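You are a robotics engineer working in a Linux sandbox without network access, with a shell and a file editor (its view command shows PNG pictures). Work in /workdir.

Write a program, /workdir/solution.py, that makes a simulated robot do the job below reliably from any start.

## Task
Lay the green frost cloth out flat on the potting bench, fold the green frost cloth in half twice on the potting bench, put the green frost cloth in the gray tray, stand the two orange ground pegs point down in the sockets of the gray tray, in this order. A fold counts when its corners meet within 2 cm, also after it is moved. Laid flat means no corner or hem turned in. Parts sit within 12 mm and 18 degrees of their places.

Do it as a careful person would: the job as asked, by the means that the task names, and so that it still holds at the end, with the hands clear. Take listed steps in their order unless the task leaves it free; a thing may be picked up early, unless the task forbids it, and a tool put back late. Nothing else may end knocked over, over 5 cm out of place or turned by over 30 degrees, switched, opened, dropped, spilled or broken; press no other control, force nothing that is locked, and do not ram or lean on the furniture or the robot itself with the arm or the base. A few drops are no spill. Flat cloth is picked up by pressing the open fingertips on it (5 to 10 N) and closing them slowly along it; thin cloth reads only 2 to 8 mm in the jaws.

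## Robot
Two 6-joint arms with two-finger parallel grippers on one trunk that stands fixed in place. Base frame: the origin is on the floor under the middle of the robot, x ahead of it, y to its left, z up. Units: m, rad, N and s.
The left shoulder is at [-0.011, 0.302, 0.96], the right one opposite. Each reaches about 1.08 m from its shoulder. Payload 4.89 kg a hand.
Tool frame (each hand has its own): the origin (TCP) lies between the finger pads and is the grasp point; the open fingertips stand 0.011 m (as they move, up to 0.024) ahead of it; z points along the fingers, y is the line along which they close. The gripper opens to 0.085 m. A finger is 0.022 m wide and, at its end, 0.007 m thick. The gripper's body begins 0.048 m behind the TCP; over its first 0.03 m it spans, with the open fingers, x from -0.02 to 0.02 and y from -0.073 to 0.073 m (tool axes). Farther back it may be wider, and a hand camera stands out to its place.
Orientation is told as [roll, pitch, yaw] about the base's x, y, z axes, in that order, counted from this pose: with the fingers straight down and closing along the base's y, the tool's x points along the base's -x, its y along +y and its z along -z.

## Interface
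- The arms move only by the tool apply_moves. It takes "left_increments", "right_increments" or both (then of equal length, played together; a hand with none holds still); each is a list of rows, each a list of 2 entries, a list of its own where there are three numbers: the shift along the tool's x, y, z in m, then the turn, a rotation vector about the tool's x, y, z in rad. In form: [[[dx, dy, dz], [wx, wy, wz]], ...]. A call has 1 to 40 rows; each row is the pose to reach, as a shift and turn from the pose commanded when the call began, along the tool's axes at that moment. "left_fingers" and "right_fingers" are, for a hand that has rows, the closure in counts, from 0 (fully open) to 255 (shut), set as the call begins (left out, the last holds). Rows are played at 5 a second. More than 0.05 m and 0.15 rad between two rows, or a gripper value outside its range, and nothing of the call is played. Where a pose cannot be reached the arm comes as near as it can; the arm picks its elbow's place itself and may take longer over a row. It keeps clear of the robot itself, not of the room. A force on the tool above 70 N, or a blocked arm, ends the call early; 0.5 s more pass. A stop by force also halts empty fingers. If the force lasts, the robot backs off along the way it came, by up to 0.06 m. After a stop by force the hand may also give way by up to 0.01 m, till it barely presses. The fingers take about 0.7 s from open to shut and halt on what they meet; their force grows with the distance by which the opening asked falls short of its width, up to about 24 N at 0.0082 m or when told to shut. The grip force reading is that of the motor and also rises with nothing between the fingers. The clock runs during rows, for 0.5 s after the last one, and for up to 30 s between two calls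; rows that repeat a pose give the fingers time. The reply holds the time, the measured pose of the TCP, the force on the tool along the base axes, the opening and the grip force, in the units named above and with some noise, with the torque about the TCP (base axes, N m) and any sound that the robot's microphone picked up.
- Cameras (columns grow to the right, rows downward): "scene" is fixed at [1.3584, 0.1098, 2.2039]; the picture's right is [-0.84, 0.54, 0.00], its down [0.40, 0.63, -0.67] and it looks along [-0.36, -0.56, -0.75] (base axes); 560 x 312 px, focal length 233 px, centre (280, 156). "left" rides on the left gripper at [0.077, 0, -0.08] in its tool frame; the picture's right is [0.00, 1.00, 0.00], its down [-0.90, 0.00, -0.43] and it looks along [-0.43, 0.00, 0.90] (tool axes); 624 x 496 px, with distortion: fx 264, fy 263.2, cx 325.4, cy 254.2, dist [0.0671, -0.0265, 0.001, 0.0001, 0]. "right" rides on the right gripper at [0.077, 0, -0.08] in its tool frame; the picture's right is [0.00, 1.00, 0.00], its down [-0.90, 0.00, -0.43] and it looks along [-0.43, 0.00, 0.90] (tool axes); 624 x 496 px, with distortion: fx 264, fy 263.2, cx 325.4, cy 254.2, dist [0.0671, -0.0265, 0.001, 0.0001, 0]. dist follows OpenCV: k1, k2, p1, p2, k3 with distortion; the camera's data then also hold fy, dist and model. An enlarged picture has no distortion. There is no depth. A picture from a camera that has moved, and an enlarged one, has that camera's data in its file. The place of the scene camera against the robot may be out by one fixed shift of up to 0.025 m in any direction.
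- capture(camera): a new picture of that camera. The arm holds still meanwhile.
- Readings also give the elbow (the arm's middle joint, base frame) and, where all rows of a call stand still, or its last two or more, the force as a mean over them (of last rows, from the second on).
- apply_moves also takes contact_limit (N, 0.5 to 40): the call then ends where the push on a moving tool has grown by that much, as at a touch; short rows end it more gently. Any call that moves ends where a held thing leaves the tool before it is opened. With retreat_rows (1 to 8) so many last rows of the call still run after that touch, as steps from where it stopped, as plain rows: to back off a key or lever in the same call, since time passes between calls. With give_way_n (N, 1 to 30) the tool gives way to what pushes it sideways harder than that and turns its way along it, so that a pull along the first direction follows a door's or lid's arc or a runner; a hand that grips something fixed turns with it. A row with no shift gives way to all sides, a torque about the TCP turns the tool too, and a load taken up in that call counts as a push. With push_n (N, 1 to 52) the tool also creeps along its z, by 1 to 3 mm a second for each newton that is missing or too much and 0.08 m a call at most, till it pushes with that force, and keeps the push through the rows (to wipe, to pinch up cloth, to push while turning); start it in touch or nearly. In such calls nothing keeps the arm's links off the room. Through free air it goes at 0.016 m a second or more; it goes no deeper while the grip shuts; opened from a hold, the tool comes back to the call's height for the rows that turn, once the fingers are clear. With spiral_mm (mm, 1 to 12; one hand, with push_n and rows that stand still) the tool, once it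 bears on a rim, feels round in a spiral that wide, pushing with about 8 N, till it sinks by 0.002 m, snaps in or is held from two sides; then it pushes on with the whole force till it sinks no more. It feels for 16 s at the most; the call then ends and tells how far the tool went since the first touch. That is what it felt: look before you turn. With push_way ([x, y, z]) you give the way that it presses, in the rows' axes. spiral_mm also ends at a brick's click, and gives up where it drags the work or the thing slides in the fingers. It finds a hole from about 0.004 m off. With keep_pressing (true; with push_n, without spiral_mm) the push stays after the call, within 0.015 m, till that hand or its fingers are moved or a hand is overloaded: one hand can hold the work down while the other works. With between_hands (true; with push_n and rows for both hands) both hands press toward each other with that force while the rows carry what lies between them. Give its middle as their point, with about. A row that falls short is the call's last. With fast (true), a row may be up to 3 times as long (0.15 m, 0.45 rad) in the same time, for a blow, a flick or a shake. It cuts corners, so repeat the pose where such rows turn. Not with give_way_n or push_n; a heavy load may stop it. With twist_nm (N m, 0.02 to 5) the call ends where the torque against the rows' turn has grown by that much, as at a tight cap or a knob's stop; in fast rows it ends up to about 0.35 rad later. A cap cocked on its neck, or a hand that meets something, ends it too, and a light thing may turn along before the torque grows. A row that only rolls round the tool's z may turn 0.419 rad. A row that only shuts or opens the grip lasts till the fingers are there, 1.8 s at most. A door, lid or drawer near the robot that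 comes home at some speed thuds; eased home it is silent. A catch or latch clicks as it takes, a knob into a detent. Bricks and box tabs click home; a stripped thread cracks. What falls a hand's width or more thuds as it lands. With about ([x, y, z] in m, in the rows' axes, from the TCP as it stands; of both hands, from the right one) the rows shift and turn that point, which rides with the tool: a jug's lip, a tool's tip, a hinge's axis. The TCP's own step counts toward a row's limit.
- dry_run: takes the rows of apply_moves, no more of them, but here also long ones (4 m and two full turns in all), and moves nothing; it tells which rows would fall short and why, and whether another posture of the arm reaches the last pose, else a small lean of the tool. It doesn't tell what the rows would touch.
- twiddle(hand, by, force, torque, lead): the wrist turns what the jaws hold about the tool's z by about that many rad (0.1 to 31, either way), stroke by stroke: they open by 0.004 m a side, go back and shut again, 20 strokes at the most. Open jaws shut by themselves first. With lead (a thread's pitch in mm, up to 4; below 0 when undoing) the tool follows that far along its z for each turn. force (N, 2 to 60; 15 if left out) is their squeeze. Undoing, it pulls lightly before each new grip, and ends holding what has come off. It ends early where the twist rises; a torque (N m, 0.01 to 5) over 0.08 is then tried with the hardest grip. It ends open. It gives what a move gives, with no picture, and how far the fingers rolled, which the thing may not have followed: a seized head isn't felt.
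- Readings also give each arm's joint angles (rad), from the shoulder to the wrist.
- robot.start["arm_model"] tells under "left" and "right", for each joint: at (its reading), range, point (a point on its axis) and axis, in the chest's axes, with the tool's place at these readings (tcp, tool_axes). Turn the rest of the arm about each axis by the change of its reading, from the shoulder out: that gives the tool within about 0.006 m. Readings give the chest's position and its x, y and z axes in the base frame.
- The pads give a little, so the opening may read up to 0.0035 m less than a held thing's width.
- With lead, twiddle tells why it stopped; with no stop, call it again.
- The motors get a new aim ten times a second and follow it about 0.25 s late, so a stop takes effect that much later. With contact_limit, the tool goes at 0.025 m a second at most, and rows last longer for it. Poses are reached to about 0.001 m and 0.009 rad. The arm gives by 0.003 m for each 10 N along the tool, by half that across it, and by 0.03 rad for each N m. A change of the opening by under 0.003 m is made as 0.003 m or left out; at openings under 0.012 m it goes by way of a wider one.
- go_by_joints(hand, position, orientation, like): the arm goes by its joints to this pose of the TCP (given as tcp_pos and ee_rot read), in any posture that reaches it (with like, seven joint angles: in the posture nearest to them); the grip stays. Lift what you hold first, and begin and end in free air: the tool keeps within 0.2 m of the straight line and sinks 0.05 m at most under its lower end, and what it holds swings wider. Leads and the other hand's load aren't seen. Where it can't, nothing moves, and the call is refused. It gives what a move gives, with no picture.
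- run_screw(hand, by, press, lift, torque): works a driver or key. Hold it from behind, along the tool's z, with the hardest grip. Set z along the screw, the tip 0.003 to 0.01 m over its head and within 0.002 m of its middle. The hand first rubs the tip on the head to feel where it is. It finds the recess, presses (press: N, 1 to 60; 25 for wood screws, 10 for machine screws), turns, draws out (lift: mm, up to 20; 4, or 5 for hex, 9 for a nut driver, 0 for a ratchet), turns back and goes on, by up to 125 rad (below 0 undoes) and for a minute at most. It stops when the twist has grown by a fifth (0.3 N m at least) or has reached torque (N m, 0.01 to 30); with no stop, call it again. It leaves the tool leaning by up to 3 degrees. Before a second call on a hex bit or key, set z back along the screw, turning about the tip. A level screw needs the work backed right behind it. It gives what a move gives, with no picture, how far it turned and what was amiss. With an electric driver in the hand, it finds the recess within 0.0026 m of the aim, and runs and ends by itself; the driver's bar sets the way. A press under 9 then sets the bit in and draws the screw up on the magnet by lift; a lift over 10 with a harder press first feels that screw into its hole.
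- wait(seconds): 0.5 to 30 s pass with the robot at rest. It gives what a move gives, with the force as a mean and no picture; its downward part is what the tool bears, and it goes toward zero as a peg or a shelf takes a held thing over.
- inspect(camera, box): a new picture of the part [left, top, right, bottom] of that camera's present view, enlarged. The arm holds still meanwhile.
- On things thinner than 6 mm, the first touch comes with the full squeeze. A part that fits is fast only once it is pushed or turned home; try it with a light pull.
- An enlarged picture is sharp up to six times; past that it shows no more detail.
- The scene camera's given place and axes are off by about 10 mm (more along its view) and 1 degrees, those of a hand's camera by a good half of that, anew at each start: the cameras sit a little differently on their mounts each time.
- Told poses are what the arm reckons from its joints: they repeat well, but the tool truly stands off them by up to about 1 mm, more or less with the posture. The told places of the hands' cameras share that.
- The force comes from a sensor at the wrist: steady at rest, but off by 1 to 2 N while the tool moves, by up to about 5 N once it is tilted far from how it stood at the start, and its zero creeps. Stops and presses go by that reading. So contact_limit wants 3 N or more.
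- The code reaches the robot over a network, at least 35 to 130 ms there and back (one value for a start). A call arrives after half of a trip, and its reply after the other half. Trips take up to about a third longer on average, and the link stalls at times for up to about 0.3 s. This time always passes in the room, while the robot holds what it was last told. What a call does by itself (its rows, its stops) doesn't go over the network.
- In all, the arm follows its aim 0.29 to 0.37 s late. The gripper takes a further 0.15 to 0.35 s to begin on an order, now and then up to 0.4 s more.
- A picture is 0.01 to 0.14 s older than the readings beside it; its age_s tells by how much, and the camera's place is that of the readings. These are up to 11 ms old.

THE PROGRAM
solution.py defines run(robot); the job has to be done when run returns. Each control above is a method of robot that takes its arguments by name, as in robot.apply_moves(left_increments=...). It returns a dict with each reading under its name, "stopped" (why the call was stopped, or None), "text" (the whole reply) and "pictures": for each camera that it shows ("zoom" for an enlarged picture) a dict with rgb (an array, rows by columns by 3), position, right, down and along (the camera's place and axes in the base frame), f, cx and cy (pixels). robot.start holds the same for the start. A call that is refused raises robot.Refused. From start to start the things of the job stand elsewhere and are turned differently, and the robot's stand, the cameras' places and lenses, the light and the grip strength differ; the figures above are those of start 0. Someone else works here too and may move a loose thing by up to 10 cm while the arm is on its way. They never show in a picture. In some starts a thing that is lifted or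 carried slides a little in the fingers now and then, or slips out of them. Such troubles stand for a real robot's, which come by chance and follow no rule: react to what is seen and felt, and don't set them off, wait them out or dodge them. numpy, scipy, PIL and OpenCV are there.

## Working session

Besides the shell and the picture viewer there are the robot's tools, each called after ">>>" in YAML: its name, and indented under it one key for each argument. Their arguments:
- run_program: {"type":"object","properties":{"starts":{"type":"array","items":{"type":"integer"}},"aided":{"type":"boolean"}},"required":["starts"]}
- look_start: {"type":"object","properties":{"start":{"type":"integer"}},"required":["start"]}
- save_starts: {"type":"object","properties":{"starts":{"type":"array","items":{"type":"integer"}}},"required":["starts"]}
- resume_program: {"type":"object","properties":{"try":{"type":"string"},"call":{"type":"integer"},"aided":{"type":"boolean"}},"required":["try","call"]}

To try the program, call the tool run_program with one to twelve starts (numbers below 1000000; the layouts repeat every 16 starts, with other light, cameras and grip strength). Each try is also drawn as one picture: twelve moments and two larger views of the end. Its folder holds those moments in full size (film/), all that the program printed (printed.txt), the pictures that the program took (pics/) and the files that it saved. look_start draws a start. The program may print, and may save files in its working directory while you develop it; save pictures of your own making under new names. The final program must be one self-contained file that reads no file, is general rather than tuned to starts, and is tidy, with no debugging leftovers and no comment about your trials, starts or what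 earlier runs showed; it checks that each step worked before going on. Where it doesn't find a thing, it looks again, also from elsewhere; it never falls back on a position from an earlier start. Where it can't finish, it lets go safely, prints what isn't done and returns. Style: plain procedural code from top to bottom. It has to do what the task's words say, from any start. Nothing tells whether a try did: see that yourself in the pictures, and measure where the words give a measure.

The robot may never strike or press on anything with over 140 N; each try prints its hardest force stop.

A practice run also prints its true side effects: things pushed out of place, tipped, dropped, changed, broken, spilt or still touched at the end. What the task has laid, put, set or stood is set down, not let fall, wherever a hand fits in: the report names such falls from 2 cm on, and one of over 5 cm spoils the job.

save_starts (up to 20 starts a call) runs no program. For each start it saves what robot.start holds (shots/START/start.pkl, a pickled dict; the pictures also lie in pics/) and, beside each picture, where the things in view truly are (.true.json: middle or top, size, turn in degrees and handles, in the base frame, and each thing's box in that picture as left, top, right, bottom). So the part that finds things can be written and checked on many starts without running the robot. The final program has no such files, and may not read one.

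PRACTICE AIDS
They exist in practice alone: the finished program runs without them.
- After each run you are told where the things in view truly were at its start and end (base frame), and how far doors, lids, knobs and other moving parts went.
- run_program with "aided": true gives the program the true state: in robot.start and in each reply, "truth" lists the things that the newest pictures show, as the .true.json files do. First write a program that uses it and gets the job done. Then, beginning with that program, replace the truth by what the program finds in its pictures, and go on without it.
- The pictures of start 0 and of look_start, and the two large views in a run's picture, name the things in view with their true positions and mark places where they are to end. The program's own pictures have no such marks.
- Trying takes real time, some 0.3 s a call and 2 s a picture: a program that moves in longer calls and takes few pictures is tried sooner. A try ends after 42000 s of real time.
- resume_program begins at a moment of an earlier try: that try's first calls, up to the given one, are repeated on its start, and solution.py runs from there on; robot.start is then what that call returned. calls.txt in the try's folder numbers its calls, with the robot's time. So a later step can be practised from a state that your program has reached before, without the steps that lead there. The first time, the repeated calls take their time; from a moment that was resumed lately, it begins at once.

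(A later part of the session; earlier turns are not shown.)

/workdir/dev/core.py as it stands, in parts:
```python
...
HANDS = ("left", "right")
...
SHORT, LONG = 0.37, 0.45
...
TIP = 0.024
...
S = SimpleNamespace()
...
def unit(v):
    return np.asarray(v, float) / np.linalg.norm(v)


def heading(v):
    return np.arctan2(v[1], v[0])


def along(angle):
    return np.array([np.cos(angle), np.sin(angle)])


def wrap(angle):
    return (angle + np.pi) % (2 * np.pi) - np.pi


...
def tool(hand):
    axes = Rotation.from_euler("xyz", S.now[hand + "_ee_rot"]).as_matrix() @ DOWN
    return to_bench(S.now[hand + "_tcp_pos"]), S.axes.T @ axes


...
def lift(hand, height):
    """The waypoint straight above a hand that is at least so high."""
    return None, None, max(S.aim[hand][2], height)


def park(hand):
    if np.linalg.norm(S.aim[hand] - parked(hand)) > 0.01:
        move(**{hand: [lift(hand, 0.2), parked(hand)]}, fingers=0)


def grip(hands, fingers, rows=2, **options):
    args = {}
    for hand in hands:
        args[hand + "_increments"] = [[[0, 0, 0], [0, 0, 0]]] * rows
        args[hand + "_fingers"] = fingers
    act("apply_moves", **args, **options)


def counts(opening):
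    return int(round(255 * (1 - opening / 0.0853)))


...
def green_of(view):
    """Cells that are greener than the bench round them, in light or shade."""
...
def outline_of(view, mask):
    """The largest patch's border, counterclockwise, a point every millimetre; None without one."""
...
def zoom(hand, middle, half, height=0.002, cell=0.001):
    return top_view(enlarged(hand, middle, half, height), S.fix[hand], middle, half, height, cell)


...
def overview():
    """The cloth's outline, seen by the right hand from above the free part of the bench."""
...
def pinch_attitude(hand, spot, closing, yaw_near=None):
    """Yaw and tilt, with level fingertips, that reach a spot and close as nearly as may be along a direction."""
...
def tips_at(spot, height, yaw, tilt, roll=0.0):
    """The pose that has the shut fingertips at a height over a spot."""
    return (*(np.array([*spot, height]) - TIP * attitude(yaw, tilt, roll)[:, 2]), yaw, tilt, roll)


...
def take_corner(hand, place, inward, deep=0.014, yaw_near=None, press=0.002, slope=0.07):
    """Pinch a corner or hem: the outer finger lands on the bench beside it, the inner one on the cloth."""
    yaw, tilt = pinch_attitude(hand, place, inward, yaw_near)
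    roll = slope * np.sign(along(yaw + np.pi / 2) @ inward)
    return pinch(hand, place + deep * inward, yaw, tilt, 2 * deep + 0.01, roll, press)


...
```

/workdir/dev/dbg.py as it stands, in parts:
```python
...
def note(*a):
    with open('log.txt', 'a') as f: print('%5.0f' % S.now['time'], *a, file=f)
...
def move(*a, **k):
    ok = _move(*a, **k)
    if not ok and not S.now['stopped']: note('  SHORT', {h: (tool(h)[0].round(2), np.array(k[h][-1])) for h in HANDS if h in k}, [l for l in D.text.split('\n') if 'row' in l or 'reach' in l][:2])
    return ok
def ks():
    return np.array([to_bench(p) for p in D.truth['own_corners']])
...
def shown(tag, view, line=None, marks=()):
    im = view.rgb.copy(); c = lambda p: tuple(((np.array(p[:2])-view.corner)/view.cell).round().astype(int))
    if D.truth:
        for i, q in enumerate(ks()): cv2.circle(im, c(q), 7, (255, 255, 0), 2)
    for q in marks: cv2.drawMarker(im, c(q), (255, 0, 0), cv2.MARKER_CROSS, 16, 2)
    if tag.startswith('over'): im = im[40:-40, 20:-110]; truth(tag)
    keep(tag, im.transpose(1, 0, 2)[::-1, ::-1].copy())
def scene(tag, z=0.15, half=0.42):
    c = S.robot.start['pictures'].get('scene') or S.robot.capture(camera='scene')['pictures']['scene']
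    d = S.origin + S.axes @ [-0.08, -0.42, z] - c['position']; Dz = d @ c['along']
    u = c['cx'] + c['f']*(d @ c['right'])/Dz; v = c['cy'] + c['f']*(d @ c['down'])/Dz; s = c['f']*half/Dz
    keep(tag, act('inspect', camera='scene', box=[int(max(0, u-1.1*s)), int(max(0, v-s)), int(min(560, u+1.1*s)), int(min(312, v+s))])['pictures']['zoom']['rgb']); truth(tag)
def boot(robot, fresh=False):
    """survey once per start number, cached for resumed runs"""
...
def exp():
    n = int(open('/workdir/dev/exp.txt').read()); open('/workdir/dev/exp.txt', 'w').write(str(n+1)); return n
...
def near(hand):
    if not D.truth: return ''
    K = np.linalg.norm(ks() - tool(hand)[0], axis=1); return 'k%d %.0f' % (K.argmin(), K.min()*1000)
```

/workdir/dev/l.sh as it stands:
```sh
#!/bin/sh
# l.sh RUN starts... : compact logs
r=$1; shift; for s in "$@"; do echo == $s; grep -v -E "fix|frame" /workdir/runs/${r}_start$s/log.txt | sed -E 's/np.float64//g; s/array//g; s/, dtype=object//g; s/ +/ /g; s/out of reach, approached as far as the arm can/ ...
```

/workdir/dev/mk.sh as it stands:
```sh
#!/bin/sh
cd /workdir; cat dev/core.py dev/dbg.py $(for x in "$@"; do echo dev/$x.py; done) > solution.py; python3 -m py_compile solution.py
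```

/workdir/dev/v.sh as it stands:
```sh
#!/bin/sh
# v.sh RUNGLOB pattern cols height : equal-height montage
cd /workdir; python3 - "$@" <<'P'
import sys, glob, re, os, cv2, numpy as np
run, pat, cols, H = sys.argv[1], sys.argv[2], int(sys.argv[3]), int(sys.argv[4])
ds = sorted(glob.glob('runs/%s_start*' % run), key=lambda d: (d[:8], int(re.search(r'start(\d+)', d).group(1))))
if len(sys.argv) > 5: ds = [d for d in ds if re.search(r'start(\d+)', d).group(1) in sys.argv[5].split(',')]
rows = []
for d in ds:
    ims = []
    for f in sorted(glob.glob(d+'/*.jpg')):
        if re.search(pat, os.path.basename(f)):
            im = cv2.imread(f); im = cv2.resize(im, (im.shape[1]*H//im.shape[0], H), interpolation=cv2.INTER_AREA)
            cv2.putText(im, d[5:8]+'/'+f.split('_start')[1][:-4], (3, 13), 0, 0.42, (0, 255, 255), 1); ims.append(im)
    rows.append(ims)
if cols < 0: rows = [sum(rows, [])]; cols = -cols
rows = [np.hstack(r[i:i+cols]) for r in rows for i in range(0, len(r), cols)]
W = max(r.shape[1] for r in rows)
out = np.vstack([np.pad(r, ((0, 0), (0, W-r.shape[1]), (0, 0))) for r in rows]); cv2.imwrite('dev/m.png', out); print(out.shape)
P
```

View /workdir/dev/m.png

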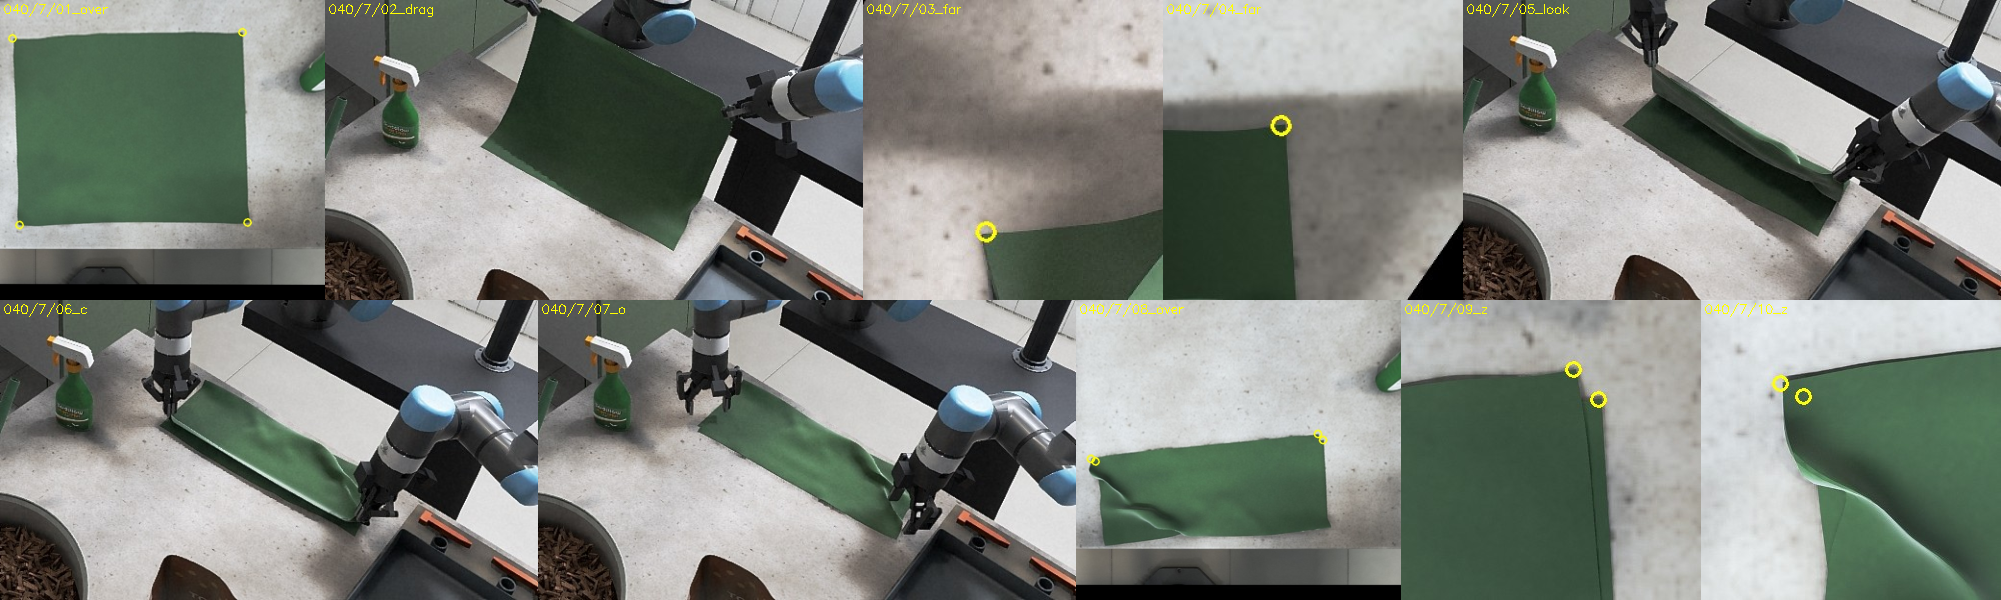

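```bash
cd /workdir
cat > dev/fold.py <<'E'


# ----------------------------------------------------------------- folding

LEFT_SIDE = -0.215
NEAR = -0.235
RIGHTWARD = np.array([0.0, -1.0])


def tips_of(hand):
    place, axes = tool(hand)
    return place + TIP * axes[:, 2]


def tips_apart():
    return np.linalg.norm(tips_of("left") - tips_of("right"))


def by_hem(middle, across, span, way):
    """Ways for the hands that hold a hem by its corners, through (distance ahead, height, the cloth's slope)."""
    ahead, ways = np.array([-across[1], across[0]]), {h: [] for h in HANDS}
    for forward, height, slope in way:
        for hand, side in zip(HANDS, (-1, 1)):
            yaw = heading(across) + side * np.arctan(np.cos(slope))
            tilt = -side * np.arcsin(np.sin(slope) / np.sqrt(2))
            ways[hand].append(tips_at(middle + forward * ahead + side * span / 2 * across, height, yaw, tilt))
    return ways


def hang_by_hem(length, depth, slope, x):
    """Lift the held hem, turn it square to the bench and draw it taut; tells its middle and the hands' distance."""
    left, right = tips_of("left")[:2], tips_of("right")[:2]
    span = min(np.linalg.norm(right - left), length - 0.045)
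    start, goal = (left + right) / 2, np.array([x, LEFT_SIDE - length / 2 + 0.01])
    ways = {h: [] for h in HANDS}
    for share, height, bend in ((0.0, 0.05, 0.2), (0.15, 0.14, 0.45), (0.4, 0.25, 0.7), (0.7, depth - 0.04, 0.9), (1.0, depth + 0.02, 1.0)):
        across = along(heading(right - left) + share * wrap(-np.pi / 2 - heading(right - left)))
        for hand, way in by_hem(start + share * (goal - start), across, span, [(0.0, height, slope + bend * (np.pi / 2 - slope))]).items():
            ways[hand] += way
    move(**ways, step=0.04)
    move(**by_hem(goal, RIGHTWARD, length - 0.016, [(0.0, depth + 0.02, np.pi / 2)]), step=0.004, options={"contact_limit": 3})
    span = min(tips_apart() - 0.003, length - 0.018)
    move(**by_hem(goal, RIGHTWARD, span, [(0.0, depth + 0.02, np.pi / 2)]), settle=5)
    note('taut %.3f' % span, [(S.now[h + '_opening'], near(h)) for h in HANDS])
    return goal, span


def laid_corner(hand, spot):
    """The near corner on a hand's side of the cloth that lies under it."""
    view = zoom(hand, spot, 0.06, cell=0.0005)
    line = outline_of(view, green_of(view))
    shown('low', view)
    return line[np.argmax(line @ [-1, 0.6 if hand == "left" else -0.6])]


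def fold(length, depth, slope, short, up):
    """With a hem in the hands, lay the cloth's free half on the bench and the held half back over it."""
    middle, span = hang_by_hem(length, depth, slope, NEAR - 0.01)
    scene('hang', 0.2, 0.33)
    half = depth / 2
    move(**by_hem(middle, RIGHTWARD, span, [(0.025, depth - 0.035, 1.7), (half - 0.01, half + 0.01, 1.7), (half - 0.02, half - 0.015, 1.4),
                                            (0.62 * half + 0.01, 0.8 * half, 1.1), (0.09, 0.1, 0.8)]), step=0.025, settle=1)
    left, right = (laid_corner(h, middle + [0.01, side * length / 2]) for h, side in zip(HANDS, (1, -1)))
    note('low', left.round(4), right.round(4)); pairs('look'); scene('look', 0.05, 0.3)
    move(**by_hem((left + right) / 2, unit(right - left), span, [(short + 0.012, up + 0.035, 0.5), (short, up, 0.2)]), step=0.02, settle=1)
    scene('c', 0.05, 0.3); pairs('held')
    grip(HANDS, counts(0.06), rows=3)
    move(**{h: [lift(h, 0.12)] for h in HANDS})
E
cat >> dev/dbg.py <<'E'
def pairs(tag):
    if not D.truth: return
    K = ks(); note(tag, 'K', str((K*1000).round().astype(int).tolist()).replace(' ', ''), 'd', (np.linalg.norm(K-np.roll(K, -1, 0), axis=1)*1000).round())
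E
cat > dev/x13.py <<'E'
def box_of(line):
    return [line[np.argmax(line @ way)] for way in ([-1, 1], [1, 1], [1, -1], [-1, -1])]
def take(h, p, inward, deep, yaw):
    move(**{h: [lift(h, 0.15), tips_at(p + deep*inward, 0.1, *pinch_attitude(h, p, inward, yaw))]})
    return take_corner(h, p, inward, deep, yaw)
def run(robot):
    boot(robot); e = exp(); note('exp', e)
    nl, fl, fr, nr = box_of(overview())
    across = unit(nr - nl); ahead = np.array([-across[1], across[0]])
    take('left', nl, unit(ahead + across), 0.017, -2.36); take('right', nr, unit(ahead - across), 0.017, -0.79)
    fold(LONG, SHORT, 0.0, 0.02, 0.012); park('left')
    nl, fl, fr, nr = box_of(overview()); pairs('F1')
    take('right', fl, unit([-1, -1]), 0.024, -0.79)
    move(right=[tips_at(tips_of('right')[:2], 0.03, -0.5, -0.5)])
    take('left', nl, unit([1, -1]), 0.024, 0.79)
    fold(SHORT/2, LONG, np.pi, 0.032, 0.02); park('left')
    overview(); pairs('F2')
E
echo 0 > dev/exp.txt; dev/mk.sh flat fold x13
```

```text
(no output)
```

>>> resume_program:
  try: "031_start7"
  call: 106
  aided: true

```text
start 7: the program ran to its end; ended at 295 s after 59 calls; force stops 0; side effects: none; picture: runs/041_start7/film.png
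truly, at the start (base frame, m): green frost cloth middle [0.577, -0.203, 0.823], its own corners [[0.554, -0.091, 0.801], [0.471, -0.19, 0.806], [0.66, -0.313, 0.801], [0.695, -0.164, 0.801]], 23% lying open; gray tray top [0.714, 0.2, 0.817], turned -90.0 degrees; orange ground peg middle [0.487, 0.268, 0.82], turned 180.0 degrees; orange ground peg middle [0.487, 0.132, 0.82], turned 0.0 degrees; frost kit board middle [0.662, 0.2, 0.806], turned -90.0 degrees; gray tray middle [0.701, 0.2, 0.838], turned -90.0 degrees; small spray bottle middle [0.77, -0.585, 0.912], turned 110.0 degrees
truly, at the end (base frame, m): green frost cloth middle [0.535, -0.06, 0.809], its own corners [[0.405, 0.012, 0.788], [0.47, -0.043, 0.82], [0.444, 0.033, 0.801], [0.443, 0.01, 0.803]], 25% lying open; gray tray top [0.714, 0.2, 0.817], turned -90.0 degrees; orange ground peg middle [0.487, 0.268, 0.82], turned 180.0 degrees; orange ground peg middle [0.487, 0.132, 0.82], turned 0.0 degrees
truly, parts that move: small spray bottle trigger turns from 0 (shut) to 20 (open) degrees: -0 at the start, -0 to -0 on the way, -0 at the end
```

```bash
cd /workdir; for r in 041; do X="   F| open " W=200 dev/l.sh $r 7; done; dev/v.sh '041' 'hang|look|_c|0[2-9]_over|1._over' 4 300
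```

```text
== 7
 192 exp 0
 201 pinch left z 0.0238 F 1 5 0.0015 k0 10
 210 pinch right z 0.0236 F 1 6 0.0011 k3 19
 217 taut 0.431 [(0.0015,'k0 10'),(0.0011,'k3 18')]
 222 low [-0.2671 -0.1889] [-0.2698 -0.639 ]
 222 look K [[-151,-210,112],[-225,-187,1],[-234,-635,3],[-160,-641,115]] d [135. 448. 134. 431.]
 225 held K [[-246,-198,27],[-227,-187,1],[-234,-635,1],[-257,-622,26]] d [ 34. 448. 36. 424.]
 237 F1 K [[-265,-180,17],[-228,-186,1],[-234,-635,2],[-276,-626,8]] d [ 41. 449. 43. 446.]
 251 pinch right z 0.0211 F 0 3 0.0029 k1 108
 265 pinch left z 0.0213 F 1 5 0.0033 k0 22
 274 taut 0.127 [(0.0033,'k0 28'),(0.0029,'k1 132')]
 280 low [-0.2884 -0.201 ] [-0.2651 -0.3536]
 280 look K [[-157,-239,142],[-141,-262,78],[-227,-177,1],[-260,-191,21]] d [ 70. 143. 41. 166.]
 283 held K [[-266,-227,57],[-234,-240,27],[-266,-168,1],[-267,-194,12]] d [46. 83. 28. 56.]
 295 F2 K [[-306,-188,-12],[-241,-243,20],[-267,-167,1],[-268,-190,3]] d [91. 83. 23. 41.]
(600, 1939, 3)
```

View /workdir/dev/m.png

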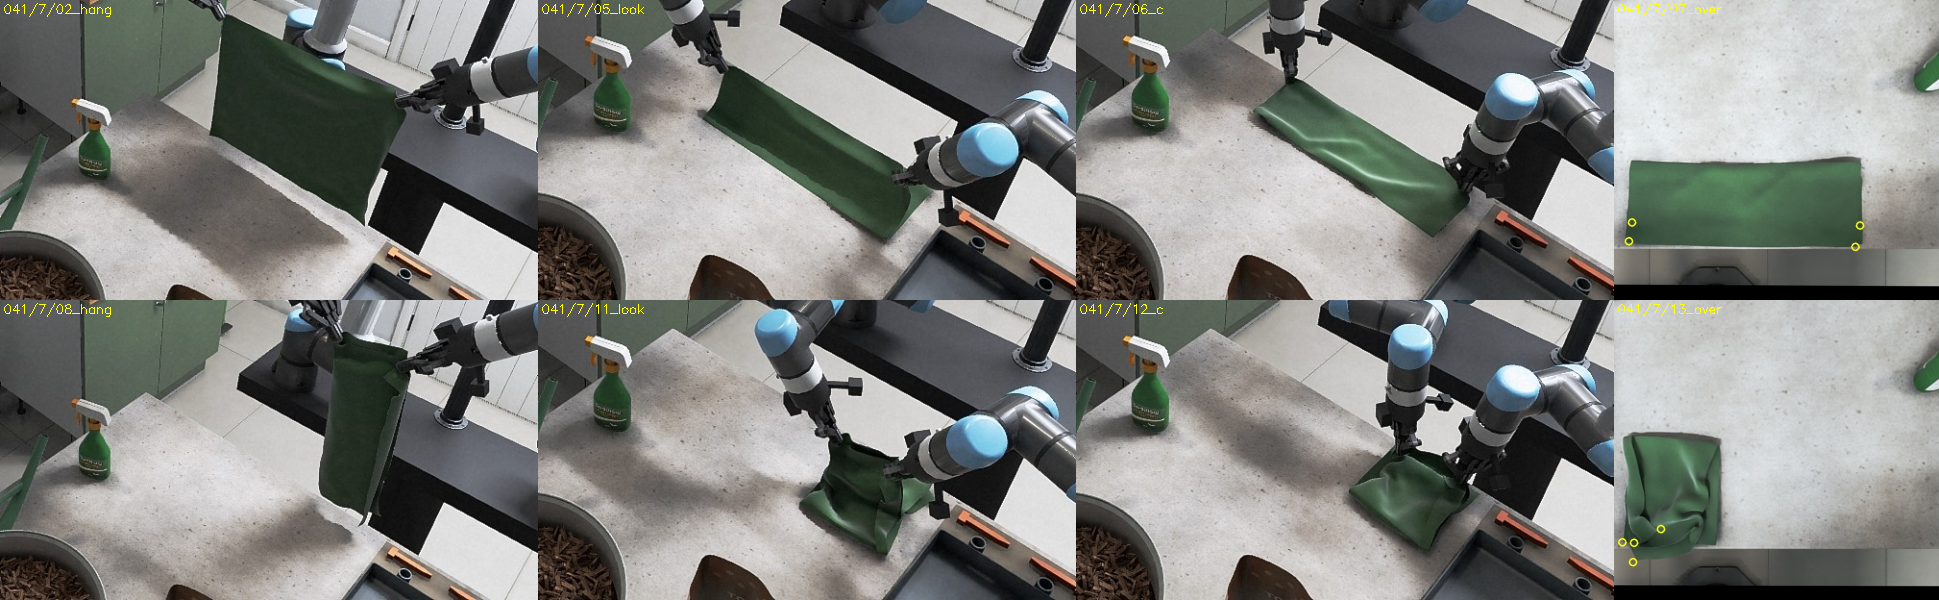

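```bash
cd /workdir; ls; wc -l dev/*.py
```

```text
__pycache__
dev
old
pics
runs
shots
solution.py
start0
    56 dev/cal.py
   592 dev/core.py
    71 dev/dbg.py
    23 dev/e1.py
    14 dev/e10.py
    14 dev/e2.py
    23 dev/e3.py
    32 dev/e4.py
    39 dev/e5.py
    24 dev/e6.py
    10 dev/e7.py
    33 dev/e8.py
    13 dev/e9.py
   229 dev/flat.py
    68 dev/fold.py
    18 dev/geo.py
    30 dev/kin.py
    78 dev/lib0.py
   158 dev/lib1.py
    17 dev/montage.py
   113 dev/pegs.py
     9 dev/show.py
    16 dev/t1.py
    32 dev/t2.py
    14 dev/t3.py
    15 dev/t4.py
    12 dev/t5.py
    24 dev/x1.py
     2 dev/x10.py
     2 dev/x11.py
    49 dev/x12.py
    17 dev/x13.py
    48 dev/x2.py
    28 dev/x3.py
    38 dev/x4.py
    33 dev/x5.py
    18 dev/x6.py
    18 dev/x7.py
    25 dev/x8.py
    14 dev/x9.py
  2069 total
```

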